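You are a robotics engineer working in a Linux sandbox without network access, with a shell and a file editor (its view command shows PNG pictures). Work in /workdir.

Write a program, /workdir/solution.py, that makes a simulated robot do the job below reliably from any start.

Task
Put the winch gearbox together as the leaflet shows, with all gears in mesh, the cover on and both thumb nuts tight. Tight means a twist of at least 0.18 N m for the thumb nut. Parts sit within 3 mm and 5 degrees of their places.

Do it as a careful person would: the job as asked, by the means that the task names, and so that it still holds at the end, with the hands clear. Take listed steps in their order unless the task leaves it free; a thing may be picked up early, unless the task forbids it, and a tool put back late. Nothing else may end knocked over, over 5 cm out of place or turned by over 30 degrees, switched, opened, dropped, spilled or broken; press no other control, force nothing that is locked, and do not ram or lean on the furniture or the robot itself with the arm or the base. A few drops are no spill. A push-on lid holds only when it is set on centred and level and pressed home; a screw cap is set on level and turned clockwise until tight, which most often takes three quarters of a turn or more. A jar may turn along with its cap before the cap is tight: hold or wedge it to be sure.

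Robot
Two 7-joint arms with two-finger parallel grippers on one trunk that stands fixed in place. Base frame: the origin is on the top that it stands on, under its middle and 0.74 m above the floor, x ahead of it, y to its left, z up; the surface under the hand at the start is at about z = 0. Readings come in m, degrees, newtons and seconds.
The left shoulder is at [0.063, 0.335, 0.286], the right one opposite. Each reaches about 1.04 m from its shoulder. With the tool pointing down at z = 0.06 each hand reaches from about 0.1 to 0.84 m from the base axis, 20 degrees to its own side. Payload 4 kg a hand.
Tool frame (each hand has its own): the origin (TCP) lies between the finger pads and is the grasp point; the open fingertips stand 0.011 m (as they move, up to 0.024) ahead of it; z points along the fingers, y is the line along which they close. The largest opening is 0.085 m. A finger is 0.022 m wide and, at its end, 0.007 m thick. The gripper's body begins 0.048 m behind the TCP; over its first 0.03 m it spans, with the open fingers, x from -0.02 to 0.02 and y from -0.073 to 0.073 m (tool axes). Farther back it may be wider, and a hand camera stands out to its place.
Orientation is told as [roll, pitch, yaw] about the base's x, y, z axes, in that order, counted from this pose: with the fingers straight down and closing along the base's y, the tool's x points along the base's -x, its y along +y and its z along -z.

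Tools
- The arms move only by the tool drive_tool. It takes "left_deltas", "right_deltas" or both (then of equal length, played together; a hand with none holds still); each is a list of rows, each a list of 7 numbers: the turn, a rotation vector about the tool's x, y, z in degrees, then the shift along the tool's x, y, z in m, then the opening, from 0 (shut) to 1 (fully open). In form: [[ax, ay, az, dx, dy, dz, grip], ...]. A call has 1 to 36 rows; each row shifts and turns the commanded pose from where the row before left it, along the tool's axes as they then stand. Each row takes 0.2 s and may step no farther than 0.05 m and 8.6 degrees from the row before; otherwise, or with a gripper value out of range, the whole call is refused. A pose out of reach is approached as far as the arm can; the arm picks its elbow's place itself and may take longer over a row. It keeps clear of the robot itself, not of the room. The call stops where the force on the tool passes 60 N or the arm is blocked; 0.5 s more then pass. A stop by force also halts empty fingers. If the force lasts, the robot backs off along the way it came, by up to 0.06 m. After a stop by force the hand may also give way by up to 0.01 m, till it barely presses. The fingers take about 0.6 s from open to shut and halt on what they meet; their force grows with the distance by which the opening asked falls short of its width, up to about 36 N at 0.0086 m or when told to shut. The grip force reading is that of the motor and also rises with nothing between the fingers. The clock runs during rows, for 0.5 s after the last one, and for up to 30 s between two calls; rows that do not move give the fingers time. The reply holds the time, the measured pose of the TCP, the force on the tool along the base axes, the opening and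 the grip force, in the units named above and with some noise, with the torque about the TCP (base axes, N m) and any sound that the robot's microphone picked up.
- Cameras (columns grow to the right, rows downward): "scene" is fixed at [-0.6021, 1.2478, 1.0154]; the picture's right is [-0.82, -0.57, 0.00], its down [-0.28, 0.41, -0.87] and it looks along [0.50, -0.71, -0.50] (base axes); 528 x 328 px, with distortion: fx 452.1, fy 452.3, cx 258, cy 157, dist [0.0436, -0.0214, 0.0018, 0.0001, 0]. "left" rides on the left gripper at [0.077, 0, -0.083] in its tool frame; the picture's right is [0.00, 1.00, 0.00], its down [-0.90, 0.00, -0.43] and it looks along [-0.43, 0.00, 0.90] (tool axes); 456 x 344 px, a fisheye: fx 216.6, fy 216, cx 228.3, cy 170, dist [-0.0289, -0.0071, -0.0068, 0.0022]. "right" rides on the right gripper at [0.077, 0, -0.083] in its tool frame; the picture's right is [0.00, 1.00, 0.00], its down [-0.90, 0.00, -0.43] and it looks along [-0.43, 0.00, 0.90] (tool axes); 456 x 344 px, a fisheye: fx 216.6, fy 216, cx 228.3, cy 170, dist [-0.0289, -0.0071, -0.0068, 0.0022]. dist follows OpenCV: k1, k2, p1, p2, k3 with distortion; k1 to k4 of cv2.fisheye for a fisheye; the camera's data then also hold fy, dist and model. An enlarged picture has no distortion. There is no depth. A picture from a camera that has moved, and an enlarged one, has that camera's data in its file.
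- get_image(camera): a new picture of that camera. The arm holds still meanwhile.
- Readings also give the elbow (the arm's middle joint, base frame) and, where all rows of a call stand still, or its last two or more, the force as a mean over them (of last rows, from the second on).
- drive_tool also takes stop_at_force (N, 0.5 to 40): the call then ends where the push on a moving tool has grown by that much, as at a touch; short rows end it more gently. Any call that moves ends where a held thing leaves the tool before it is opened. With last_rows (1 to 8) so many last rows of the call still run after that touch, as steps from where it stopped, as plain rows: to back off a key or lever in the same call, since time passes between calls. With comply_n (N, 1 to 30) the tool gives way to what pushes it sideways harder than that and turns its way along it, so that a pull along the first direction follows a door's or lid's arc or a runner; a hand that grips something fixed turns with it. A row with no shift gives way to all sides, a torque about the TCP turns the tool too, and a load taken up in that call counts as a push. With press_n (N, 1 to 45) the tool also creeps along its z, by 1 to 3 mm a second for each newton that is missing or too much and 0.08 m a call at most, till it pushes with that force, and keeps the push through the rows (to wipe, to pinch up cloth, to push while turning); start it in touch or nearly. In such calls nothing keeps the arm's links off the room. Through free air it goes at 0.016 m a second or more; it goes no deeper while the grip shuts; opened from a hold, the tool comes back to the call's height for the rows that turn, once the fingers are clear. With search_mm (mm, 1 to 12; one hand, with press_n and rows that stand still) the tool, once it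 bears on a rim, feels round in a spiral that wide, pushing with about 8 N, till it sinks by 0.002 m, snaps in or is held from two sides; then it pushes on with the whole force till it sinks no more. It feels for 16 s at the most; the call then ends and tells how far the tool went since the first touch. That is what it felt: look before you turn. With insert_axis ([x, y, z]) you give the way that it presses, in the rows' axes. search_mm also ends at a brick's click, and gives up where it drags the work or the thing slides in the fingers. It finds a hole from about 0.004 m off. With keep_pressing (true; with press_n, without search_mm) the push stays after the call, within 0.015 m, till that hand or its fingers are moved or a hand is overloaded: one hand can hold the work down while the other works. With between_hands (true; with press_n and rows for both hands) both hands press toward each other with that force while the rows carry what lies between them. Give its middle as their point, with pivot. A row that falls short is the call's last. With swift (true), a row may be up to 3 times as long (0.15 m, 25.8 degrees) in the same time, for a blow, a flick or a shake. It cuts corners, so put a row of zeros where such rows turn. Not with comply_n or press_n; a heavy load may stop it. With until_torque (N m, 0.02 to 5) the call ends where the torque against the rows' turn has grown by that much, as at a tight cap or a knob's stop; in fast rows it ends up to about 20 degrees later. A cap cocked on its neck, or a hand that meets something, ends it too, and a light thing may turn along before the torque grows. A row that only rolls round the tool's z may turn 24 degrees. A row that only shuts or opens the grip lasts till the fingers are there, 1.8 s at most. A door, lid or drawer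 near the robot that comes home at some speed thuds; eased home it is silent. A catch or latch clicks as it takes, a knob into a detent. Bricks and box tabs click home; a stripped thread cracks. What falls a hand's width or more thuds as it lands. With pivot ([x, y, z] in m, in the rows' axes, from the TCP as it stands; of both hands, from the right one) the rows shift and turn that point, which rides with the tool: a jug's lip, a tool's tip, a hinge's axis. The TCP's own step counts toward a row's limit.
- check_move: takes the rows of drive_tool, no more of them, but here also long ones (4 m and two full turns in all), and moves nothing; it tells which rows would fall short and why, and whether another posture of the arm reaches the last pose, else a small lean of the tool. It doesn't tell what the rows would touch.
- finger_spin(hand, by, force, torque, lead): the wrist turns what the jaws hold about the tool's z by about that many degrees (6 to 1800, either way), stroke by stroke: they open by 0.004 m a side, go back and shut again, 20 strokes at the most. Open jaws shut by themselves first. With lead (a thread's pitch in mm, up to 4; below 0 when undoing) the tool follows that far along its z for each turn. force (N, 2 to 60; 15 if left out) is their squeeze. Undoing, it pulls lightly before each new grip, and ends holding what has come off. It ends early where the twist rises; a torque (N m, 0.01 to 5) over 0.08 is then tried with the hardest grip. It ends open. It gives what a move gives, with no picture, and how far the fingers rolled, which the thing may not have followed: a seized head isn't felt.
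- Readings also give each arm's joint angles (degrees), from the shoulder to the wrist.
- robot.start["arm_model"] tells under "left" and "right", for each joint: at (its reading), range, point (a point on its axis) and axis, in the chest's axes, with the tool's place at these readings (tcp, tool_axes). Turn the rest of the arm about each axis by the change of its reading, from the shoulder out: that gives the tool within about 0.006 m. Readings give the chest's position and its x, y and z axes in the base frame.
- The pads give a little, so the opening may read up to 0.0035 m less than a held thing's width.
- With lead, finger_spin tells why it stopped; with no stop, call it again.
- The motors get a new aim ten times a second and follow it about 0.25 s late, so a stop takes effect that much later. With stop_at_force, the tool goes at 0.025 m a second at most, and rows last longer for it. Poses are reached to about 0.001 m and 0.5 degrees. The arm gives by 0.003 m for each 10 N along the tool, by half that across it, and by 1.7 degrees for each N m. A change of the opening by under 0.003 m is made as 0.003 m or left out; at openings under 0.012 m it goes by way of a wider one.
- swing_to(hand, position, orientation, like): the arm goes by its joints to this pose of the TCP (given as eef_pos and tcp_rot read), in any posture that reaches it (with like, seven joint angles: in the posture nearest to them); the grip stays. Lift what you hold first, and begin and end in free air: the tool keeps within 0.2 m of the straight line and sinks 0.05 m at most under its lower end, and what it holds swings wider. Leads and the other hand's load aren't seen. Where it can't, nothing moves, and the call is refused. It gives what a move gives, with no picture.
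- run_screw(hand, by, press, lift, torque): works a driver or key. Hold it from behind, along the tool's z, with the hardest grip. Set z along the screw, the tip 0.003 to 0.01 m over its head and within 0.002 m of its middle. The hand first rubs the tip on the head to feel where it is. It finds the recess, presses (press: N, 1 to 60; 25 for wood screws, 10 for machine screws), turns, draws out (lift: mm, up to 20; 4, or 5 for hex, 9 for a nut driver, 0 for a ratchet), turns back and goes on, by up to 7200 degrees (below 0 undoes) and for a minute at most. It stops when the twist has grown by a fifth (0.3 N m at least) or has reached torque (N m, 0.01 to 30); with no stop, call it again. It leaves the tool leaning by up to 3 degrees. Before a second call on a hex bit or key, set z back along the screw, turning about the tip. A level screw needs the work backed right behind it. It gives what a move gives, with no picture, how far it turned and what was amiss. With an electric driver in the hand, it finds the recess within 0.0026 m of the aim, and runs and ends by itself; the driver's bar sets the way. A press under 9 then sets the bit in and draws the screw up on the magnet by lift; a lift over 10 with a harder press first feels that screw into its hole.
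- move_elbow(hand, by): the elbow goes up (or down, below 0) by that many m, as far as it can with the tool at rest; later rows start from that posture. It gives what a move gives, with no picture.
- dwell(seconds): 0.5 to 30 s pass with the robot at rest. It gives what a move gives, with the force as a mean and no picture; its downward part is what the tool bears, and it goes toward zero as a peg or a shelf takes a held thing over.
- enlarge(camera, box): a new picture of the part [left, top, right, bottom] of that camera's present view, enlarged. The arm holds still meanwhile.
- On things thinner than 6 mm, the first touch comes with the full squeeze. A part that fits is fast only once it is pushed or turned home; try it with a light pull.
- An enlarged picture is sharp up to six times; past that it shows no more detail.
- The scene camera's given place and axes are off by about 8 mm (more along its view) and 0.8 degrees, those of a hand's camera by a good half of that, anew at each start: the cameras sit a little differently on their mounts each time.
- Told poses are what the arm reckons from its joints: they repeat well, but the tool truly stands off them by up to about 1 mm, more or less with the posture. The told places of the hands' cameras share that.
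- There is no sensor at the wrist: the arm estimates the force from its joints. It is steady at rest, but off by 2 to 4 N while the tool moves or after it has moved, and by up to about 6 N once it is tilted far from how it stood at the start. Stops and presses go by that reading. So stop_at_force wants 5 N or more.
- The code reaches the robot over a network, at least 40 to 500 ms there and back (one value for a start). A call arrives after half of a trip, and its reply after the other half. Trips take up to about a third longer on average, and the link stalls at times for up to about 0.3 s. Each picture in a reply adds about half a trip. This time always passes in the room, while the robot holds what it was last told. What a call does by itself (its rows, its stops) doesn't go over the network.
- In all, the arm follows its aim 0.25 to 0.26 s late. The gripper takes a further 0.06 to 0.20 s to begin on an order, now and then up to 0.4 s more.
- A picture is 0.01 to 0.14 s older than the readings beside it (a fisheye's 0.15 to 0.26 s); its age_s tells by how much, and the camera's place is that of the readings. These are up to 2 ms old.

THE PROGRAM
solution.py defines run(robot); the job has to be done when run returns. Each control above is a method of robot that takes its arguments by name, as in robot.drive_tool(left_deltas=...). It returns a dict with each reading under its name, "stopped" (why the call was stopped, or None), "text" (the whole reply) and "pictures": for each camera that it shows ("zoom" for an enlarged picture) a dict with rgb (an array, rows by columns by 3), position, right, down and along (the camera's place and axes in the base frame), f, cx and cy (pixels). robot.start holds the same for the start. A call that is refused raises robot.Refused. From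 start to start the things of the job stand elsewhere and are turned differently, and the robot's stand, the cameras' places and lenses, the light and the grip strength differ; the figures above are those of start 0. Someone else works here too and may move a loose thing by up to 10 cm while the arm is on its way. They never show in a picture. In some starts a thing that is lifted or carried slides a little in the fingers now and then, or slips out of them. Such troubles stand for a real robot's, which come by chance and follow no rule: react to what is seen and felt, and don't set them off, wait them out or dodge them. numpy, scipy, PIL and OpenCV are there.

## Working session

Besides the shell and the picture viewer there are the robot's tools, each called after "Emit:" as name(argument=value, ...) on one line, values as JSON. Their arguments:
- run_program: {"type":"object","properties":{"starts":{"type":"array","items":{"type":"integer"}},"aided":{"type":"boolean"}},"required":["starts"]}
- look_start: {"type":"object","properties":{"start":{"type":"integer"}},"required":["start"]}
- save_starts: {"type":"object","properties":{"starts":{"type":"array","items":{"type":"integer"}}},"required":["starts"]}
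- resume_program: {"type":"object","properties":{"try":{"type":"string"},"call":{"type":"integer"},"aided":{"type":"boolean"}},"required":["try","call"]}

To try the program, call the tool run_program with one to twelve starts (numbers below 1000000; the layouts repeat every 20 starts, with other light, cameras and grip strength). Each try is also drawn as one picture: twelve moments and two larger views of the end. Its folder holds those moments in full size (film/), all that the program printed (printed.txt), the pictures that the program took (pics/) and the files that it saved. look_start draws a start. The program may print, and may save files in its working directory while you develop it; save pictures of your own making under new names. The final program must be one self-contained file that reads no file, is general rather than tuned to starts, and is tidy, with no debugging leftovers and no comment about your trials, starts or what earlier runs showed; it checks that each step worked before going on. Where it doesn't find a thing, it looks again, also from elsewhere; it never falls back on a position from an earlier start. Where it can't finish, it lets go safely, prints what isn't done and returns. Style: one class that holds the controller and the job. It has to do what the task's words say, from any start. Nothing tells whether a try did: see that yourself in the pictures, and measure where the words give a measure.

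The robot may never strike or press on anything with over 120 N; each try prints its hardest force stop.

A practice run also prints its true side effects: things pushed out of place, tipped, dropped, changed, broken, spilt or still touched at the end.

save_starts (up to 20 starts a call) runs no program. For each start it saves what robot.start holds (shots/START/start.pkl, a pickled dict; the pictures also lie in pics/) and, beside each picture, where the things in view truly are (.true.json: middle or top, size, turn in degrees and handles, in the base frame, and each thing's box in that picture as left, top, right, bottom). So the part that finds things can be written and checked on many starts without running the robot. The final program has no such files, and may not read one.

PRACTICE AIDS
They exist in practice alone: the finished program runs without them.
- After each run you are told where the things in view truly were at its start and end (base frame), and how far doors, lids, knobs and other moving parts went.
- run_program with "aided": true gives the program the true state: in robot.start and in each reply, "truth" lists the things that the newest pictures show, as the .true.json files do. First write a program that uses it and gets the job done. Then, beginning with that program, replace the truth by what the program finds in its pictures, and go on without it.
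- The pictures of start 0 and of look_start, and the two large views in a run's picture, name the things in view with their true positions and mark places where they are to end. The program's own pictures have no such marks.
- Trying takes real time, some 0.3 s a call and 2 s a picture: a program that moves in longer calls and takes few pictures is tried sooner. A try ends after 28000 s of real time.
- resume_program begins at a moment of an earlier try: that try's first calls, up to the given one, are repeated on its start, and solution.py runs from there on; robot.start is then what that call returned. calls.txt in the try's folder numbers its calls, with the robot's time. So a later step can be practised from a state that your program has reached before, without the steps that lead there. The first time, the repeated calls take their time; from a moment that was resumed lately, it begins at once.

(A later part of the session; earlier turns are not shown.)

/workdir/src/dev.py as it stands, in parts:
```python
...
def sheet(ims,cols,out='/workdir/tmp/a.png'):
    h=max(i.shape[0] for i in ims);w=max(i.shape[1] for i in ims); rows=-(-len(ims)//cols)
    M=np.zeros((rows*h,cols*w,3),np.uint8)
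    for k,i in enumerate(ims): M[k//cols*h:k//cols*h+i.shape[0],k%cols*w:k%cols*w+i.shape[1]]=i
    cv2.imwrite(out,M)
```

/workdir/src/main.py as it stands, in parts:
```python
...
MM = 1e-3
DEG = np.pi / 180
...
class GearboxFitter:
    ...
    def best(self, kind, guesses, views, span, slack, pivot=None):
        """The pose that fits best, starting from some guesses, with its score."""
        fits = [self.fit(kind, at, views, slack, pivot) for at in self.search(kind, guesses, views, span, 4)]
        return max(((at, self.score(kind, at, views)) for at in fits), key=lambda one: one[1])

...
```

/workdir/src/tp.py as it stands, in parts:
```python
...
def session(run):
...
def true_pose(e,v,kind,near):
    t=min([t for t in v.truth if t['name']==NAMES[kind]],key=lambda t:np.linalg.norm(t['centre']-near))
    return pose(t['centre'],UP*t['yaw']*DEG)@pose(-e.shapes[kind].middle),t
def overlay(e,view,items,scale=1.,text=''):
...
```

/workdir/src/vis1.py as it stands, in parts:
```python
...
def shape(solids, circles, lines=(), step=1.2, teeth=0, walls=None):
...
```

```bash
cd /workdir/runs; cat 019_start51/log.txt | grep -v "loose .* s0.[12]" | cut -c1-230 | head -150
```

```text
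   0    0.0    0 cwd /workdir/runs/019_start51
   0    0.0    0 > prepare
   4   13.1   40  - swing_ l 0 {'position': [0.33, 0.53, 0.33], 'orientation': [0, 0, 180], 'like': [-13, 4, 25, 98, 0, 78, 38]} [0.3298, 0.5298, 0.3296] F [0.0, -3.2, 1.2] gap 0.0851 0.0  [-15   4  23  99  -1  78  39]
   6   20.4   61  - swing_ r 0 {'position': [0.33, -0.53, 0.33], 'orientation': [0, 0, 180], 'like': [-13, 4, 25, 98, 0, 78, 38]} [0.3297, -0.5304, 0.3297] F [0.5, -2.1, -0.8] gap 0.0851 0.0  [-12   4  27  99  -2  78  39]
  26   34.5  129  > find_case (. .)
  26   34.5  134  < find_case True
  26   34.5  134  > calibrate left
  34   50.5  191   best calibrate case [0.2905 -0.0035 0.0191 h179.9 t0.7] s0.81 TRUE d[-1.7, -3.8, -2.9] dyaw 89.9 tilt 0
  34   50.5  192   best calibrate case [0.2962 -0.0027 0.0200 h-0.5 t0.5] s0.81 TRUE d[3.9, -2.8, -2.0] dyaw 89.5 tilt 0
  34   50.5  192   best calibrate case [0.2965 0.0031 0.0196 h-0.2 t0.4] s0.85 TRUE d[4.3, 3.2, -2.4] dyaw 89.8 tilt 0
  34   50.5  193   best calibrate case [0.2961 0.0022 0.0185 h-0.3 t0.2] s0.86 TRUE d[4.1, 2.2, -3.5] dyaw 89.7 tilt 0
  34   50.5  193   mount left [1.  1.2 8.9] [ 0.04  0.02 -0.02] case [0.2922 0.0008 0.0120 h-0.2 t0.0] TRUE d[0.2, 0.8, -10.0] dyaw 89.8 tilt 0
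  34   50.5  193  < calibrate True
  34   50.5  193  > calibrate right
  43   67.8  257   best calibrate case [0.2900 -0.0078 0.0074 h-0.6 t0.3] s0.82 TRUE d[-2.1, -7.7, -14.6] dyaw 89.4 tilt 0
  43   67.8  257   best calibrate case [0.2836 -0.0032 0.0017 h0.3 t0.9] s0.55 TRUE d[-8.2, -2.8, -20.3] dyaw -89.7 tilt 0
  43   67.8  258   best calibrate case [0.2917 0.0078 0.0082 h-0.4 t1.0] s0.82 TRUE d[-0.3, 7.3, -13.8] dyaw 89.6 tilt 0
  43   67.8  258   best calibrate case [0.2891 0.0091 0.0069 h-0.6 t0.8] s0.83 TRUE d[-2.9, 8.7, -15.1] dyaw 89.4 tilt 0
  43   67.8  258   mount right [ 3.6 -0.9 -5.2] [ 0.15  0.77 -0.2 ] case [0.2935 -0.0004 0.0120 h0.1 t0.0] TRUE d[1.5, -0.4, -10.0] dyaw -89.9 tilt 0
  43   67.8  258  < calibrate True
  43   67.8  258  > find_board (. .)
  43   67.8  258   best find_board board [0.2646 -0.0006 0.0000 h0.1 t0.0] s0.88 TRUE d[2.6, -0.6, 0.0] dyaw 90.1 tilt 0
  43   67.8  258  < find_board True
  43   67.8  270  case [0.2935 -0.0004 0.0120 h0.1 t0.0] board [0.2646 -0.0006 0.0000 h0.1 t0.0]
  43   67.8  270  loose ring[0.3076 0.1995 0.0130 h5.2 t1.9] s0.82 TRUE d[0.8, -0.4, 1.0] dyaw 4.1 tilt 0
  43   67.8  270  loose cover[0.2582 -0.2323 0.0080 h99.3 t2.6] s0.84 TRUE d[2.2, 0.5, -4.1] dyaw 0.3 tilt 0
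  43   67.8  270  loose nut[0.0945 -0.1605 0.0001 h0.1 t4.6] s0.94 TRUE d[-1.1, -2.1, -0.4] dyaw -100.9 tilt 0
  43   67.8  270  loose nut[0.1740 -0.0180 0.0120 h0.0 t2.8] s0.93 TRUE d[2.3, -0.3, -0.5] dyaw -24.0 tilt 0
  43   67.8  270  loose sun[0.1285 0.0747 0.0116 h11.2 t1.6] s0.68 TRUE d[0.1, -0.5, -0.9] dyaw 0.2 tilt 0
  43   67.8  270  loose planet[0.1935 0.3658 0.0116 h9.3 t1.3] s0.56 TRUE d[1.3, 0.1, -0.9] dyaw 0.3 tilt 0
  43   67.8  270  loose planet[0.2805 0.3440 0.0118 h17.1 t0.8] s0.54 TRUE d[1.3, -0.1, -0.7] dyaw 0.1 tilt 0
  43   67.8  270  loose planet[0.1192 0.2000 0.0019 h12.0 t29.0] s0.46 TRUE d[-4.3, -1.0, -8.3] dyaw 3.0 tilt 29
  43   67.8  270  loose nut[0.4106 -0.5486 0.0000 h-0.1 t5.8] s0.46 TRUE d[315.3, -390.3, -0.5] dyaw -101.1 tilt 0
  43   67.8  270 > fit_in ring gear
  44   84.5  318  > examine left ring[0.3076 0.1995 0.0130 h5.2 t1.9] s0.82
  48   91.4  342   best examine ring [0.3073 0.2010 0.0126 h5.2 t0.1] s0.86 TRUE d[0.3, 1.0, 0.6] dyaw 4.1 tilt 0
  48   91.4  342  < examine True
  48   91.4  342  > pick_up left ring[0.3072 0.2011 0.0120 h5.2 t0.0] s0.86
  48   91.4  342   > choose left <9288> ring[0.3072 0.2011 0.0120 h5.2 t0.0] s0.86
  49   91.4  344   < choose opt c0.0 [0.3215 0.2552 0.0435 az-14.8 t0.0]
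  51   94.7  352   best pick_up ring [0.3066 0.2013 0.0133 h5.2 t0.0] s0.79 TRUE d[-0.4, 1.3, 1.3] dyaw 4.1 tilt 0
  52   98.3  359   - drive_ l 14 {'stop_at_force': 8} [0.3212, 0.2554, 0.0444] F [-1.2, -2.3, 0.7] gap 0.0269 0.1  
  53   99.4  371   - drive_ l 1  [0.3206, 0.2552, 0.0443] F [-2.9, -2.2, 0.1] gap 0.012 30.8  
  54  101.7  397   - drive_ l 13  [0.3209, 0.2554, 0.1122] F [0.1, -1.7, -0.1] gap 0.0 25.0 stopped in row 8 (left hand): the held thing left the tool; the commanded pose is now the measured one 
  54  101.7  397   > survey
  75  118.4  486    > find_case (. .)
  75  118.4  488    < find_case True
  75  118.4  499    case [0.2940 -0.0010 0.0120 h0.1 t0.0] board [0.2646 -0.0006 0.0000 h0.1 t0.0]
  75  118.4  499    loose ring[0.3090 0.2059 0.0137 h4.6 t0.8] s0.82 TRUE d[1.1, -0.0, 1.7] dyaw -4.2 tilt 0
  75  118.4  499    loose cover[0.2576 -0.2311 0.0088 h98.9 t3.0] s0.85 TRUE d[0.7, 0.7, -3.4] dyaw -0.1 tilt 0
  75  118.4  499    loose nut[0.1735 -0.0188 0.0120 h0.0 t2.0] s0.93 TRUE d[1.7, -0.9, -0.5] dyaw -24.0 tilt 0
  75  118.4  499    loose nut[0.0971 -0.1589 -0.0000 h-0.0 t5.1] s0.91 TRUE d[1.8, -1.0, -0.6] dyaw -101.0 tilt 0
  75  118.4  499    loose sun[0.1276 0.0744 0.0119 h11.1 t0.5] s0.66 TRUE d[-0.5, -0.6, -0.6] dyaw 0.1 tilt 0
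  75  118.4  499    loose planet[0.1889 0.3676 0.0006 h9.1 t0.7] s0.57 TRUE d[-3.2, 1.7, -11.9] dyaw 0.1 tilt 0
  75  118.4  499    loose planet[0.2802 0.3441 0.0119 h17.3 t0.8] s0.57 TRUE d[1.0, 0.1, -0.6] dyaw 0.3 tilt 0
  75  118.4  499    loose nut[0.1198 0.1014 0.0010 h0.2 t38.9] s0.52 TRUE d[-54.6, 115.4, -13.2] dyaw -23.8 tilt 0
  75  118.4  499    loose nut[0.4095 -0.5462 0.0007 h-0.1 t12.1] s0.50 TRUE d[314.6, -387.2, 0.1] dyaw -101.1 tilt 0
  75  118.4  499    loose planet[0.1191 0.1994 0.0020 h12.4 t29.5] s0.44 TRUE d[-4.5, -1.5, -8.3] dyaw 3.4 tilt 29
  75  118.4  499  < pick_up False
  75  118.4  499  > examine right ring[0.3090 0.2059 0.0137 h4.6 t0.8] s0.82
  79  141.7  567   best examine ring [0.3102 0.2056 0.0124 h4.7 t0.4] s0.77 TRUE d[2.1, -0.3, 0.4] dyaw -4.0 tilt 0
  79  141.7  567  < examine True
  79  141.7  567  > pick_up right ring[0.3101 0.2057 0.0120 h4.6 t0.0] s0.77
  79  141.7  567   > choose right <9288> ring[0.3101 0.2057 0.0120 h4.6 t0.0] s0.77
  80  141.7  570   < choose opt c0.0 [0.3419 0.1596 0.0435 az34.6 t0.0]
  82  146.3  586   best pick_up ring [0.3094 0.2053 0.0127 h4.8 t0.0] s0.74 TRUE d[1.4, -0.7, 0.7] dyaw -3.9 tilt 0
  83  149.8  598   - drive_ r 14 {'stop_at_force': 8} [0.3414, 0.1585, 0.0437] F [0.9, -0.2, -0.5] gap 0.0269 0.1  
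  84  151.0  614   - drive_ r 1  [0.3406, 0.159, 0.0438] F [-1.2, 0.9, -0.5] gap 0.012 30.5  
  85  153.2  641   - drive_ r 13  [0.3414, 0.1585, 0.1147] F [0.7, -1.5, -0.8] gap 0.0 24.9 stopped in row 9 (right hand): the held thing left the tool; the commanded pose is now the measured one 
  85  153.2  641   > survey
 106  173.6  743    > find_case (. .)
 106  173.6  744    < find_case True
 106  173.6  754    case [0.2928 -0.0011 0.0120 h-0.1 t0.0] board [0.2646 -0.0006 0.0000 h0.1 t0.0]
 106  173.6  754    loose ring[0.3203 0.1940 0.0128 h1.2 t0.2] s0.81 TRUE d[1.3, -0.0, 0.8] dyaw -3.9 tilt 0
 106  173.6  754    loose cover[0.2589 -0.2330 0.0144 h99.2 t2.7] s0.87 TRUE d[2.1, -0.9, 2.3] dyaw 0.2 tilt 0
 106  173.6  754    loose nut[0.1733 -0.0188 0.0121 h-0.0 t4.3] s0.93 TRUE d[1.8, -1.0, -0.5] dyaw -24.0 tilt 0
 106  173.6  754    loose nut[0.0971 -0.1593 0.0001 h-0.0 t5.7] s0.90 TRUE d[1.9, -1.3, -0.5] dyaw -101.0 tilt 0
 106  173.6  754    loose sun[0.1293 0.0749 0.0117 h11.5 t1.8] s0.67 TRUE d[0.9, -0.2, -0.8] dyaw 0.5 tilt 0
 106  173.6  754    loose planet[0.2805 0.3436 0.0117 h16.3 t0.9] s0.55 TRUE d[1.4, -0.2, -0.8] dyaw -0.7 tilt 0
 106  173.6  754    loose planet[0.1937 0.3656 0.0117 h9.1 t1.2] s0.55 TRUE d[1.5, -0.1, -0.8] dyaw 0.1 tilt 0
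 106  173.6  754    loose nut[0.1279 0.1854 0.0130 h-0.5 t29.0] s0.47 TRUE d[-42.3, 200.2, -0.5] dyaw -24.5 tilt 0
 106  173.6  754    loose nut[0.4099 -0.5533 0.0007 h-0.5 t11.0] s0.45 TRUE d[315.0, -394.4, 0.1] dyaw -101.5 tilt 0
 106  173.6  754    loose nut[0.0377 -0.2190 0.0009 h0.3 t24.8] s0.35 TRUE d[-60.8, -59.0, -0.3] dyaw -100.7 tilt 0
 106  173.6  754    loose nut[0.0376 0.2435 0.0009 h1.0 t23.6] s0.32 TRUE d[-137.0, 259.9, -12.2] dyaw -23.0 tilt 0
 106  173.6  754  < pick_up False
 106  173.6  754  > examine left ring[0.3203 0.1940 0.0128 h1.2 t0.2] s0.81
 110  192.1  815   best examine ring [0.3192 0.1953 0.0122 h1.1 t0.3] s0.85 TRUE d[0.2, 1.3, 0.2] dyaw -4.0 tilt 0
 110  192.1  815  < examine True
 110  192.1  815  > pick_up left ring[0.3192 0.1953 0.0120 h1.1 t0.0] s0.85
 110  192.1  816   > choose left <9288> ring[0.3192 0.1953 0.0120 h1.1 t0.0] s0.85
 111  192.1  818   < choose opt c0.0 [0.2841 0.1517 0.0435 az-38.9 t0.0]
 113  196.1  830   best pick_up ring [0.3193 0.1954 0.0127 h1.1 t0.0] s0.88 TRUE d[0.3, 1.4, 0.7] dyaw -4.0 tilt 0
 114  199.7  841   - drive_ l 14 {'stop_at_force': 8} [0.284, 0.1519, 0.0437] F [0.0, -2.7, 1.5] gap 0.0269 0.0  
 115  200.7  852   - drive_ l 1  [0.2837, 0.1516, 0.0437] F [-1.3, -4.2, 0.7] gap 0.012 30.6  
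 117  203.8  881   best in_hand ring [0.3199 0.1944 0.1131 h0.1 t5.2] s0.81 TRUE d[0.1, 2.1, 1.0] dyaw 3.6 tilt 5
 117  203.8  881   hold [  1.4 -56.1  36.1] lean [-4.6 -1.7] h 38.9
 117  203.8  881  < pick_up True
 117  203.8  881  > insert ring gear
 117  203.8  881   > choose left <36>
 118  203.8  883   < choose opt c0.0 [0.2374 -0.0208 0.0715 az-70.0 t5.0]
 118  203.8  883   > come_over ring gear 5.0615
 119  205.9  891    - drive_ l 12  [0.2524, 0.0366, 0.1498] F [-0.4, 0.1, 3.0] gap 0.0 24.7 stopped in row 7 (left hand): the held thing left the tool; the commanded pose is now the measured one 
 119  205.9  891    TRAVEL FAILED left [0.2374 -0.0208 0.1315 az-70.0 t5.0] at [0.2524 0.0366 0.1498 az-59.7 t3.6] [55.0, 19.0, -6.0, 117.0, 8.0, 45.0, -7.0]
 119  205.9  891   < come_over False
 119  205.9  891  > seated left ring gear
 119  205.9  891   > inspect left ring gear
 120  205.9  894    best check_case case [0.2870 -0.0104 0.0120 h-2.1 t0.0] s0.71 TRUE d[-5.0, -10.4, -10.0] dyaw 87.9 tilt 0
 121  205.9  897    best inspect ring [0.2893 -0.0080 0.0497 h0.9 t1.3] s0.10 TRUE d[-6.6, -101.2, 17.7] dyaw -3.4 tilt 20
 123  209.2  910    best check_case case [0.2925 0.0011 0.0120 h-0.2 t0.0] s0.79 TRUE d[0.5, 1.1, -10.0] dyaw 89.8 tilt 0
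 124  209.2  914    best inspect ring [0.2917 -0.0013 0.0375 h3.2 t0.8] s0.27 TRUE d[-4.2, -94.2, 5.5] dyaw -1.1 tilt 20
 126  213.4  932    best check_case case [0.2922 0.0011 0.0120 h-0.2 t0.0] s0.77 TRUE d[0.2, 1.1, -10.0] dyaw 89.8 tilt 0
 127  213.4  936    best inspect ring [0.2923 -0.0001 0.0348 h4.1 t2.2] s0.20 TRUE d[-3.7, -93.4, 2.8] dyaw -0.2 tilt 20
 127  213.4  936  < seated False
 127  213.4  936  > survey
 148  232.9 1045   > find_case (. .)
 148  232.9 1049   < find_case True
 148  232.9 1072   case [0.2943 -0.0003 0.0120 h0.4 t0.0] board [0.2646 -0.0006 0.0000 h0.1 t0.0]
 148  232.9 1072   loose ring[0.2951 0.0895 0.0204 h7.6 t10.0] s0.52 TRUE d[-0.5, -2.2, -11.7] dyaw 3.4 tilt 20
 148  232.9 1072   loose cover[0.2578 -0.2313 0.0087 h98.6 t3.3] s0.87 TRUE d[0.9, 0.4, -3.4] dyaw -0.4 tilt 0
 148  232.9 1072   loose nut[0.1737 -0.0181 0.0120 h-0.0 t3.5] s0.93 TRUE d[2.0, -0.3, -0.5] dyaw -24.0 tilt 0
 148  232.9 1072   loose nut[0.0973 -0.1587 0.0001 h-0.0 t5.7] s0.90 TRUE d[2.1, -0.8, -0.4] dyaw -101.0 tilt 0
 148  232.9 1072   loose sun[0.1307 0.0742 0.0117 h9.0 t1.6] s0.59 TRUE d[2.3, -0.7, -0.8] dyaw -2.0 tilt 0
 148  232.9 1072   loose planet[0.1934 0.3659 0.0116 h9.0 t1.4] s0.56 TRUE d[1.2, 0.1, -0.9] dyaw 0.0 tilt 0
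 148  232.9 1072   loose planet[0.2802 0.3440 0.0118 h16.1 t0.9] s0.53 TRUE d[1.0, -0.0, -0.7] dyaw -0.9 tilt 0
 148  232.9 1072   loose nut[0.4105 -0.5503 0.0000 h-0.1 t6.6] s0.46 TRUE d[315.3, -391.9, -0.5] dyaw -101.1 tilt 0
 148  232.9 1072   loose nut[0.0396 0.2372 0.0009 h-0.4 t22.5] s0.38 TRUE d[-135.2, 255.9, -12.2] dyaw -24.4 tilt 0
 148  232.9 1072  > examine right ring[0.2951 0.0895 0.0204 h7.6 t10.0] s0.52
 152  258.0 1162   best examine ring [0.2975 0.0904 0.0336 h-0.0 t19.5] s0.86 TRUE d[1.7, 0.1, 1.1] dyaw 4.3 tilt 20
 152  258.0 1162  < examine True
 152  258.0 1162  > pick_up right ring[0.2975 0.0904 0.0336 h-0.0 t19.5] s0.86
 152  258.0 1163   > choose right <8208> ring[0.2975 0.0904 0.0336 h-0.0 t19.5] s0.86
 153  258.0 1165   < choose opt c0.0 [0.2457 0.0831 0.0709 az110.0 t19.5]
 155  261.1 1174   best pick_up ring [0.2974 0.0903 0.0340 h0.3 t19.5] s0.83 TRUE d[1.6, -0.1, 1.6] dyaw -4.0 tilt 20
 156  264.6 1187   - drive_ r 14 {'stop_at_force': 8} [0.2461, 0.0829, 0.0715] F [1.5, 0.1, -1.1] gap 0.0269 0.1  
 157  265.8 1195   - drive_ r 1  [0.2452, 0.0831, 0.0717] F [-0.1, -0.7, -0.2] gap 0.0129 30.4  
 159  268.6 1216   best in_hand ring [0.2974 0.0884 0.1095 h-1.2 t21.4] s0.71 TRUE d[1.0, 0.3, 1.9] dyaw 4.1 tilt 22
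 159  268.6 1216   hold [-0.9 56.3 34.6] lean [2.8 0.6] h -110.8
 159  268.6 1216  < pick_up True
 159  268.6 1216  > insert ring gear
 159  268.6 1216   > choose right <36>
 160  268.6 1218   < choose opt c0.0 [0.2400 0.0201 0.0718 az70.0 t2.9]
 160  268.6 1218   > come_over ring gear 1.2217
 161  272.4 1237    - drive_ r 14  [0.2407, 0.0206, 0.1314] F [1.1, -0.4, -0.3] gap 0.0 25.2 stopped in row 14 (right hand): the held thing left the tool; the commanded pose is now the measured one 
 161  272.4 1237    TRAVEL FAILED right [0.2400 0.0201 0.1318 az70.0 t2.9] at [0.2407 0.0206 0.1314 az69.8 t3.2] [46.0, 27.0, -26.0, 112.0, 21.0, 45.0, -14.0]
 161  272.4 1237   < come_over False
 161  272.4 1237  > seated right ring gear
 161  272.4 1237   > inspect right ring gear
 162  272.4 1240    best check_case case [0.2943 -0.0014 0.0120 h-0.1 t0.0] s0.57 TRUE d[2.3, -1.4, -10.0] dyaw 89.9 tilt 0
 163  272.4 1243    best inspect ring [0.2942 0.0030 0.0360 h-0.5 t3.3] s0.36 TRUE d[4.8, -2.0, -7.1] dyaw 2.9 tilt 3
 165  276.1 1257    best check_case case [0.2935 -0.0005 0.0120 h0.2 t0.0] s0.60 TRUE d[1.5, -0.5, -10.0] dyaw -89.8 tilt 0
```

```bash
cd /workdir/runs; for d in 019_*; do echo "== $d"; awk '/> fit_in/{p=$6" "$7" "$8} /left the tool/{print "   SLIP", p, $1, $2, substr($0,index($0,"- drive"),75)} /drive_ . 1  \[/{ if (p ~ /ring/) print "   grip", $1, $(NF-1), $NF}  /hold \[/{ if (p ~ /ring/) print "      ", $1, substr($0,index($0,"hold"),70)}' $d/log.txt | head -40; done
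```

```text
== 019_start40
   grip 53 0.012 30.2
       55 hold [  1.7 -55.8  31. ] lean [-1.7 -0.3] h 37.9
       58 hold [  2.  -56.   31.5] lean [-2.2 -0.3] h 37.9
       61 hold [  2.  -56.2  31.4] lean [-2.3 -0.3] h 37.9
== 019_start42
   grip 52 0.0121 37.4
       54 hold [-0.7 54.8 34.3] lean [ 2.9 -0.5] h 29.3
       57 hold [-0.6 54.2 34.8] lean [ 3.  -0.4] h 29.3
       60 hold [-1.  54.3 34.1] lean [ 3.  -0.1] h 29.3
== 019_start43
   grip 53 0.012 37.6
       55 hold [-0.4 54.7 33.2] lean [2.6 0. ] h 29.6
       58 hold [ 0.  54.8 33.7] lean [2.8 0. ] h 29.5
       61 hold [ 0.  54.6 33.5] lean [ 2.8 -0.1] h 29.5
== 019_start46
   grip 53 0.0119 28.5
       55 hold [  1.1 -54.3  33.8] lean [-4.6 -0.3] h 29.1
   SLIP ring gear  57 109.3 - drive_ l 10  [0.293, -0.0266, 0.1284] F [1.1, 0.5, -1.2] gap 0.0 23.5 sto
   grip 99 0.0119 29.4
       101 hold [ 4.4 53.5 34.1] lean [ 3.5 -2.7] h -56.4
       104 hold [ 3.9 53.4 34.3] lean [ 4.1 -2.8] h -56.5
       107 hold [ 3.9 53.8 34.8] lean [ 4.  -2.9] h -56.3
== 019_start48
   grip 80 0.012 27.3
   SLIP ring gear  81 177.2 - drive_ r 13  [0.2832, 0.2141, 0.1193] F [0.9, 0.3, -0.3] gap 0.0 21.5 sto
   grip 111 0.012 26.8
   SLIP ring gear  112 242.0 - drive_ l 13  [0.2976, 0.1714, 0.1205] F [0.6, -0.9, 0.1] gap 0.0 20.6 sto
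   grip 142 0.012 26.5
   SLIP ring gear  143 307.2 - drive_ r 13  [0.2694, 0.2077, 0.1173] F [1.0, -0.5, 0.9] gap 0.0 21.6 sto
   grip 173 0.0125 26.5
       175 hold [ 3.1 53.9 34.2] lean [ 4.2 -0.3] h 13.5
   SLIP ring gear  177 373.8 - drive_ l 12  [0.3512, 0.1536, 0.1503] F [0.4, -0.9, -0.4] gap 0.0 21.9 st
   grip 216 0.012 26.8
       218 hold [  2.2 -56.2  34.5] lean [-3.9 -0.2] h -22.0
   SLIP ring gear  220 461.1 - drive_ r 11  [0.37, -0.0253, 0.1501] F [0.3, 1.0, 0.5] gap 0.0 22.2 stopp
   grip 258 0.012 26.8
       260 hold [ 0.3 54.6 34.9] lean [ 3.5 -1.4] h 61.3
       263 hold [ 0.7 54.  35.2] lean [ 4.4 -1.9] h 61.6
       266 hold [ 0.5 54.1 34.9] lean [ 4.4 -1.8] h 61.7
== 019_start50
   grip 51 0.0121 40.1
       53 hold [ -1.3 -58.3  31.6] lean [-1.2 -0.7] h -38.4
       56 hold [ -2.  -57.9  31.8] lean [-1.3 -0.7] h -38.4
       59 hold [ -1.9 -58.   31.7] lean [-1.4 -0.6] h -38.4
== 019_start51
   grip 53 0.012 30.8
   SLIP ring gear  54 101.7 - drive_ l 13  [0.3209, 0.2554, 0.1122] F [0.1, -1.7, -0.1] gap 0.0 25.0 st
   grip 84 0.012 30.5
   SLIP ring gear  85 153.2 - drive_ r 13  [0.3414, 0.1585, 0.1147] F [0.7, -1.5, -0.8] gap 0.0 24.9 st
   grip 115 0.012 30.6
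       117 hold [  1.4 -56.1  36.1] lean [-4.6 -1.7] h 38.9
   SLIP ring gear  119 205.9 - drive_ l 12  [0.2524, 0.0366, 0.1498] F [-0.4, 0.1, 3.0] gap 0.0 24.7 sto
   grip 157 0.0129 30.4
       159 hold [-0.9 56.3 34.6] lean [2.8 0.6] h -110.8
   SLIP ring gear  161 272.4 - drive_ r 14  [0.2407, 0.0206, 0.1314] F [1.1, -0.4, -0.3] gap 0.0 25.2 st
== 019_start55
   grip 52 0.0125 44.8
       54 hold [ -0.5 -55.7  30. ] lean [-0.6 -0. ] h -38.8
       57 hold [ -1.2 -57.1  30.9] lean [-0.8 -0.1] h -38.6
       60 hold [ -1.5 -57.1  30.9] lean [-0.9 -0. ] h -38.6
   SLIP cover   219 387.9 - drive_ r 12  [0.3073, -0.4054, 0.1054] F [1.3, -1.4, -0.5] gap 0.0033 2.5
== 019_start56
   grip 52 0.012 34.9
       54 hold [  0.2 -56.1  31.3] lean [-0.5 -0.1] h -49.9
       57 hold [ -0.3 -56.1  31.5] lean [-0.5 -0.1] h -49.9
       60 hold [ -0.3 -56.2  32. ] lean [-0.8 -0.2] h -49.9
== 019_start57
   grip 53 0.0119 29.4
       55 hold [-1.2 54.2 33.6] lean [ 3.1 -0.7] h 29.6
       58 hold [-1.6 54.4 34.2] lean [ 3.8 -0.6] h 29.7
       61 hold [-1.4 54.  34.3] lean [ 3.8 -0.7] h 29.7
== 019_start58
   grip 51 0.0 23.5
   grip 89 0.0127 32.9
       91 hold [ -0.9 -55.2  32.8] lean [-1.7 -0.3] h 60.4
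       94 hold [ -1.1 -54.7  32.9] lean [-2.2 -0.5] h 60.5
       97 hold [ -1.3 -54.9  32.7] lean [-2.1 -0.7] h 60.5
== 019_start59
   grip 52 0.0119 24.0
   SLIP ring gear  53 105.4 - drive_ r 13  [0.3953, 0.0083, 0.1106] F [-0.6, 1.1, -2.4] gap 0.0 19.1 st
   grip 83 0.0119 24.4
   SLIP ring gear  84 156.9 - drive_ l 13  [0.317, 0.0113, 0.1178] F [-0.6, 1.1, -1.0] gap 0.0 19.4 sto
   grip 142 0.0119 24.1
   SLIP ring gear  143 258.0 - drive_ l 13  [0.3423, 0.1122, 0.1159] F [-0.3, 0.5, 0.5] gap 0.0 19.3 sto
   grip 173 0.0119 23.6
   SLIP ring gear  174 310.6 - drive_ r 13  [0.3548, 0.0336, 0.1151] F [-1.5, -0.4, -1.6] gap 0.0 19.4 s
   grip 204 0.0119 23.0
   SLIP ring gear  205 364.8 - drive_ l 13  [0.3542, 0.1117, 0.1172] F [0.9, 1.0, -0.9] gap 0.0 19.2 sto
   grip 235 0.0119 24.0
   SLIP ring gear  236 419.0 - drive_ r 13  [0.3661, 0.0363, 0.1161] F [-2.0, -1.1, -0.7] gap 0.0 19.1 s
   grip 266 0.0119 23.8
   SLIP ring gear  267 471.2 - drive_ l 13  [0.3687, 0.1125, 0.1175] F [-0.1, -0.5, -1.1] gap 0.0 19.3 s
   grip 297 0.0119 23.8
   SLIP ring gear  298 522.7 - drive_ r 13  [0.2893, 0.0955, 0.1199] F [-0.8, -0.2, -2.4] gap 0.0 19.4 s
   grip 329 0.0119 23.2
   SLIP ring gear  330 576.1 - drive_ l 13  [0.3651, 0.1246, 0.1175] F [-1.1, 0.1, 2.0] gap 0.0 19.5 sto
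   grip 360 0.0119 23.7
   SLIP ring gear  361 625.5 - drive_ r 13  [0.2808, 0.1024, 0.1152] F [-1.3, 0.1, -1.0] gap 0.0 19.3 st
   grip 391 0.0119 23.8
   SLIP ring gear  392 675.4 - drive_ l 13  [0.3515, 0.1372, 0.1146] F [-1.1, 1.3, -0.6] gap 0.0 19.0 st
```

```bash
cd /workdir/runs; awk '$1>=165' 019_start51/log.txt | grep -v "loose" | cut -c1-200 | head -70; echo; awk '$1>=44 && $1<=92' 019_start58/log.txt | grep -v "loose [^r]" | cut -c1-200
```

```text
 165  276.1 1257    best check_case case [0.2935 -0.0005 0.0120 h0.2 t0.0] s0.60 TRUE d[1.5, -0.5, -10.0] dyaw -89.8 tilt 0
 166  276.1 1261    best inspect ring [0.2960 0.0007 0.0326 h1.2 t2.5] s0.22 TRUE d[6.8, -4.0, -10.4] dyaw -4.0 tilt 3
 168  280.3 1276    best check_case case [0.2941 -0.0005 0.0120 h0.1 t0.0] s0.70 TRUE d[2.1, -0.5, -10.0] dyaw -89.9 tilt 0
 169  280.3 1279    best inspect ring [0.2936 0.0038 0.0366 h-0.1 t4.4] s0.30 TRUE d[4.0, -1.2, -6.4] dyaw 3.3 tilt 3
 169  280.3 1279  < seated False
 169  280.3 1279  > survey
 190  298.8 1378   > find_case (. .)
 190  298.8 1381   < find_case True
 190  298.8 1392   case [0.2926 -0.0012 0.0120 h-0.1 t0.0] board [0.2646 -0.0006 0.0000 h0.1 t0.0]
 190  298.8 1392  > examine left ring[0.2865 0.0114 0.0304 h1.1 t6.0] s0.47
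 194  320.8 1469   best examine ring [0.2955 -0.0017 0.0303 h6.8 t13.3] s0.29 TRUE d[4.8, -6.0, -13.0] dyaw 1.7 tilt 3
 194  320.8 1471   best examine ring [0.2917 0.0020 0.0381 az99.4 t21.4] s0.52 TRUE d[4.7, -5.1, -20.3] dyaw 0.4 tilt 3
 194  320.8 1471  < examine True
 194  320.8 1471  > pick_up left ring[0.2917 0.0020 0.0381 az99.4 t21.4] s0.52
 194  320.8 1471   > choose left <3300> ring[0.2917 0.0020 0.0381 az99.4 t21.4] s0.52
 194  320.8 1475  < pick_up False
 196  334.4 1520  - swing_ l 0 {'position': [0.33, 0.53, 0.33], 'orientation': [0, 0, 180], 'like': [-13, 4, 25, 98, 0, 78, 38]} [0.3297, 0.5299, 0.33] F [0.9, -1.2, -0.7] gap 0.0 25.4  [-7  4 32 99 -
 196  334.4 1520  > examine right ring[0.2917 0.0020 0.0381 az99.4 t21.4] s0.52
 200  342.3 1556   best examine ring [0.3030 0.0048 0.0277 h2.5 t23.0] s0.32 TRUE d[10.9, -0.8, -16.0] dyaw -2.6 tilt 3
 200  342.3 1557   best examine ring [0.2969 0.0036 0.0442 az-154.7 t21.6] s0.56 TRUE d[10.8, -0.8, -14.2] dyaw -0.6 tilt 3
 200  342.3 1557  < examine True
 200  342.3 1557  > pick_up right ring[0.2969 0.0036 0.0442 az-154.7 t21.6] s0.56
 200  342.3 1557   > choose right <3360> ring[0.2969 0.0036 0.0442 az-154.7 t21.6] s0.56
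 201  342.3 1588   < choose opt c16.3 [0.3345 0.0364 0.0731 az-38.4 t32.1]
 203  355.4 1612   best pick_up ring [0.2970 0.0020 0.0442 az-155.5 t21.6] s0.19 TRUE d[10.9, -2.5, -14.3] dyaw -1.4 tilt 3
 203  355.4 1612   > survey
 205  363.2 1638    - swing_ r 0 {'position': [0.33, -0.53, 0.33], 'orientation': [0, 0, 180], 'like': [-13, 4, 25, 98, 0, 78, 38]} [0.3297, -0.5301, 0.3298] F [0.7, -1.1, -1.6] gap 0.0269 0.1  [-16  
 225  378.1 1718    > find_case (. .)
 225  378.1 1720    < find_case True
 225  378.1 1735    case [0.2927 -0.0011 0.0120 h-0.2 t0.0] board [0.2646 -0.0006 0.0000 h0.1 t0.0]
 225  378.1 1735  < pick_up False
 225  378.1 1735  > examine right ring[0.2592 -0.2328 0.0178 h7.4 t6.2] s0.35
 229  400.3 1807   best examine ring [0.2582 -0.2326 0.0155 h4.0 t2.8] s0.33 TRUE d[-30.6, -237.9, -27.5] dyaw -1.2 tilt 3
 229  400.3 1808   best examine ring [0.2586 -0.2333 0.0314 az0.3 t2.8] s0.86 TRUE d[-30.6, -237.9, -27.5] dyaw 0.0 tilt 3
 229  400.3 1808  < examine True
 229  400.3 1808  > pick_up right ring[0.2586 -0.2333 0.0314 az0.3 t2.8] s0.86
 229  400.3 1808   > choose right <3480> ring[0.2586 -0.2333 0.0314 az0.3 t2.8] s0.86
 229  400.3 1809  < pick_up False
 230  406.4 1829  > examine left ring[0.2586 -0.2333 0.0314 az0.3 t2.8] s0.86
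 234  415.6 1866   best examine ring [0.2558 -0.2305 0.0151 h6.4 t2.9] s0.33 TRUE d[-33.3, -235.1, -27.9] dyaw 1.3 tilt 3
 234  415.6 1867   best examine ring [0.2557 -0.2297 0.0311 az-4.5 t2.9] s0.89 TRUE d[-33.3, -235.1, -27.9] dyaw 1.2 tilt 3
 234  415.6 1867  < examine True
 234  415.6 1867  > pick_up left ring[0.2557 -0.2297 0.0311 az-4.5 t2.9] s0.89
 234  415.6 1867   > choose left <3480> ring[0.2557 -0.2297 0.0311 az-4.5 t2.9] s0.89
 234  415.6 1869  < pick_up False
 235  424.3 1896  > examine right ring[0.2557 -0.2297 0.0311 az-4.5 t2.9] s0.89
 239  430.9 1925   best examine ring [0.2582 -0.2315 0.0151 h0.3 t1.3] s0.32 TRUE d[-30.7, -236.3, -27.9] dyaw 3.7 tilt 3
 239  430.9 1926   best examine ring [0.2585 -0.2312 0.0311 az-2.4 t1.3] s0.86 TRUE d[-30.6, -236.3, -27.9] dyaw 0.5 tilt 3
 239  430.9 1926  < examine True
 239  430.9 1926  > pick_up right ring[0.2585 -0.2312 0.0311 az-2.4 t1.3] s0.86
 239  430.9 1927   > choose right <3780> ring[0.2585 -0.2312 0.0311 az-2.4 t1.3] s0.86
 239  430.9 1930  < pick_up False
 240  439.1 1960  > examine left ring[0.2585 -0.2312 0.0311 az-2.4 t1.3] s0.86
 244  448.5 2009   best examine ring [0.2559 -0.2303 0.0146 h6.3 t2.2] s0.33 TRUE d[-33.3, -235.1, -28.4] dyaw 1.1 tilt 3
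 244  448.5 2011   best examine ring [0.2554 -0.2299 0.0305 az-4.9 t2.3] s0.88 TRUE d[-33.4, -235.1, -28.5] dyaw -2.7 tilt 3
 244  448.5 2011  < examine True
 244  448.5 2011  > pick_up left ring[0.2554 -0.2299 0.0305 az-4.9 t2.3] s0.88
 244  448.5 2011   > choose left <3600> ring[0.2554 -0.2299 0.0305 az-4.9 t2.3] s0.88
 244  448.5 2014  < pick_up False
 246  461.6 2066  - swing_ l 0 {'position': [0.33, 0.53, 0.33], 'orientation': [0, 0, 180], 'like': [-13, 4, 25, 98, 0, 78, 38]} [0.3303, 0.5305, 0.33] F [-1.5, -0.8, -0.5] gap 0.0 24.9  [-9  4 30 99 
 246  461.6 2066  > examine right ring[0.2554 -0.2299 0.0305 az-4.9 t2.3] s0.88
 250  468.1 2098   best examine ring [0.2581 -0.2317 0.0153 h1.5 t1.1] s0.32 TRUE d[-30.8, -236.6, -27.7] dyaw -3.6 tilt 3
 250  468.1 2099   best examine ring [0.2583 -0.2315 0.0313 az-4.4 t1.2] s0.87 TRUE d[-30.8, -236.6, -27.7] dyaw 0.9 tilt 3
 250  468.1 2099  < examine True
 250  468.1 2099  > pick_up right ring[0.2583 -0.2315 0.0313 az-4.4 t1.2] s0.87
 250  468.1 2099   > choose right <3960> ring[0.2583 -0.2315 0.0313 az-4.4 t1.2] s0.87
 250  468.1 2104  < pick_up False
 251  477.2 2141  > examine left ring[0.2583 -0.2315 0.0313 az-4.4 t1.2] s0.87
 255  486.5 2186   best examine ring [0.2562 -0.2311 0.0143 h6.6 t2.2] s0.32 TRUE d[-32.5, -236.1, -28.7] dyaw 1.4 tilt 3
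 255  486.5 2188   best examine ring [0.2569 -0.2311 0.0302 az-4.3 t2.1] s0.87 TRUE d[-32.4, -236.1, -28.8] dyaw -4.3 tilt 3

  46   99.2  360   best examine ring [0.3084 -0.0009 0.0125 h5.1 t0.9] s0.81 TRUE d[1.5, -0.9, 0.5] dyaw 4.0 tilt 0
  46   99.2  361  < examine True
  46   99.2  361  > pick_up right ring[0.3084 -0.0009 0.0120 h4.9 t0.0] s0.81
  46   99.2  361   > choose right <9288> ring[0.3084 -0.0009 0.0120 h4.9 t0.0] s0.81
  47   99.2  364   < choose opt c0.0 [0.3479 -0.0406 0.0435 az44.9 t0.0]
  49  104.4  375   best pick_up ring [0.3085 -0.0008 0.0130 h5.3 t0.0] s0.75 TRUE d[1.5, -0.8, 1.0] dyaw 4.2 tilt 0
  50  108.7  389   - drive_ r 14 {'stop_at_force': 8} [0.3481, -0.0403, 0.0438] F [0.2, 0.1, 0.7] gap 0.0265 0.1  
  51  110.2  394   - drive_ r 1  [0.3483, -0.0403, 0.044] F [-0.2, -0.6, 0.2] gap 0.0 23.5  
  51  110.2  394   > let_go right 0.0265
  53  115.1  408  < pick_up False
  54  119.6  421  > examine left ring[0.3084 -0.0009 0.0120 h4.9 t0.0] s0.81
  58  129.1  453   best examine ring [0.3015 0.0210 0.0295 h6.7 t22.9] s0.04 TRUE d[8.5, -46.6, 16.9] dyaw -1.0 tilt 0
  58  129.1  455   best examine ring [0.2959 -0.0143 0.0114 h6.3 t72.3] s0.23 TRUE d[-3.2, -74.3, -6.2] dyaw -1.4 tilt 0
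  58  129.1  455  < examine False
  58  129.1  455  > survey
  60  139.6  482   - swing_ l 0 {'position': [0.33, 0.53, 0.33], 'orientation': [0, 0, 180], 'like': [-13, 4, 25, 98, 0, 78, 38]} [0.3301, 0.5305, 0.3302] F [0.9, -0.6, -1.5] gap 0.0853 0.0  [-7  4 32
  80  161.2  563   > find_case (. .)
  80  161.2  565   < find_case True
  80  161.2  573   case [0.2951 -0.2013 0.0120 h180.0 t0.0] board [0.2651 -0.2018 0.0000 h179.8 t0.0]
  80  161.2  573   loose ring[0.2977 0.0680 0.0145 h3.6 t0.4] s0.81 TRUE d[1.6, 1.0, 2.5] dyaw -4.1 tilt 0
  80  161.2  573  > examine left ring[0.2977 0.0680 0.0145 h3.6 t0.4] s0.81
  84  179.9  634   best examine ring [0.2957 0.0678 0.0120 h3.8 t0.2] s0.83 TRUE d[-0.2, 0.8, -0.0] dyaw -3.9 tilt 0
  84  179.9  634  < examine True
  84  179.9  634  > pick_up left ring[0.2958 0.0678 0.0120 h3.8 t0.0] s0.83
  84  179.9  634   > choose left <9288> ring[0.2958 0.0678 0.0120 h3.8 t0.0] s0.83
  85  179.9  638   < choose opt c0.0 [0.2492 0.0367 0.0435 az-56.2 t0.0]
  87  185.0  651   best pick_up ring [0.2959 0.0687 0.0130 h3.8 t0.0] s0.83 TRUE d[-0.1, 1.7, 1.0] dyaw -3.9 tilt 0
  88  189.3  661   - drive_ l 14 {'stop_at_force': 8} [0.2492, 0.037, 0.044] F [0.3, 0.4, 0.9] gap 0.0268 0.2  
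  89  190.9  673   - drive_ l 1  [0.2495, 0.0369, 0.0441] F [1.0, 0.3, 0.9] gap 0.0127 32.9  
  91  194.5  704   best in_hand ring [0.2940 0.0692 0.1174 h4.2 t1.9] s0.80 TRUE d[-0.8, 1.3, 1.4] dyaw 4.0 tilt 2
  91  194.5  704   hold [ -0.9 -55.2  32.8] lean [-1.7 -0.3] h 60.4
  91  194.5  704  < pick_up True
  91  194.5  704  > insert ring gear
  91  194.5  704   > choose left <36>
  92  194.5  707   < choose opt c0.0 [0.2458 -0.1742 0.0711 az-120.0 t1.8]
  92  194.5  707   > come_over ring gear 4.1888
```

```bash
cd /workdir/src; cat > v2.py <<'E'
from tp import *
e,C,view=session('019_start50')
ims=[]
for n in (191,192,193,196,197,198,201,202,203,218,220,222):
    v=view(n); T=[t for t in v.truth if t['name']=='gear cover']
    at,t=true_pose(e,v,'cover',np.array(T[0]['centre']))
    at,s=e.best('cover',[at],[v],0.004,[4*MM,4*MM,2*MM,2*DEG,2*DEG,2*DEG])
    ims.append(overlay(e,v,[('cover',at)] if n%2 else [],min(1,400/max(v.image.shape[:2])),'%d s%.2f grain %.3f'%(n,s,v.grain)))
sheet(ims,4)
E
python3 v2.py
```

```text
(no output)
```

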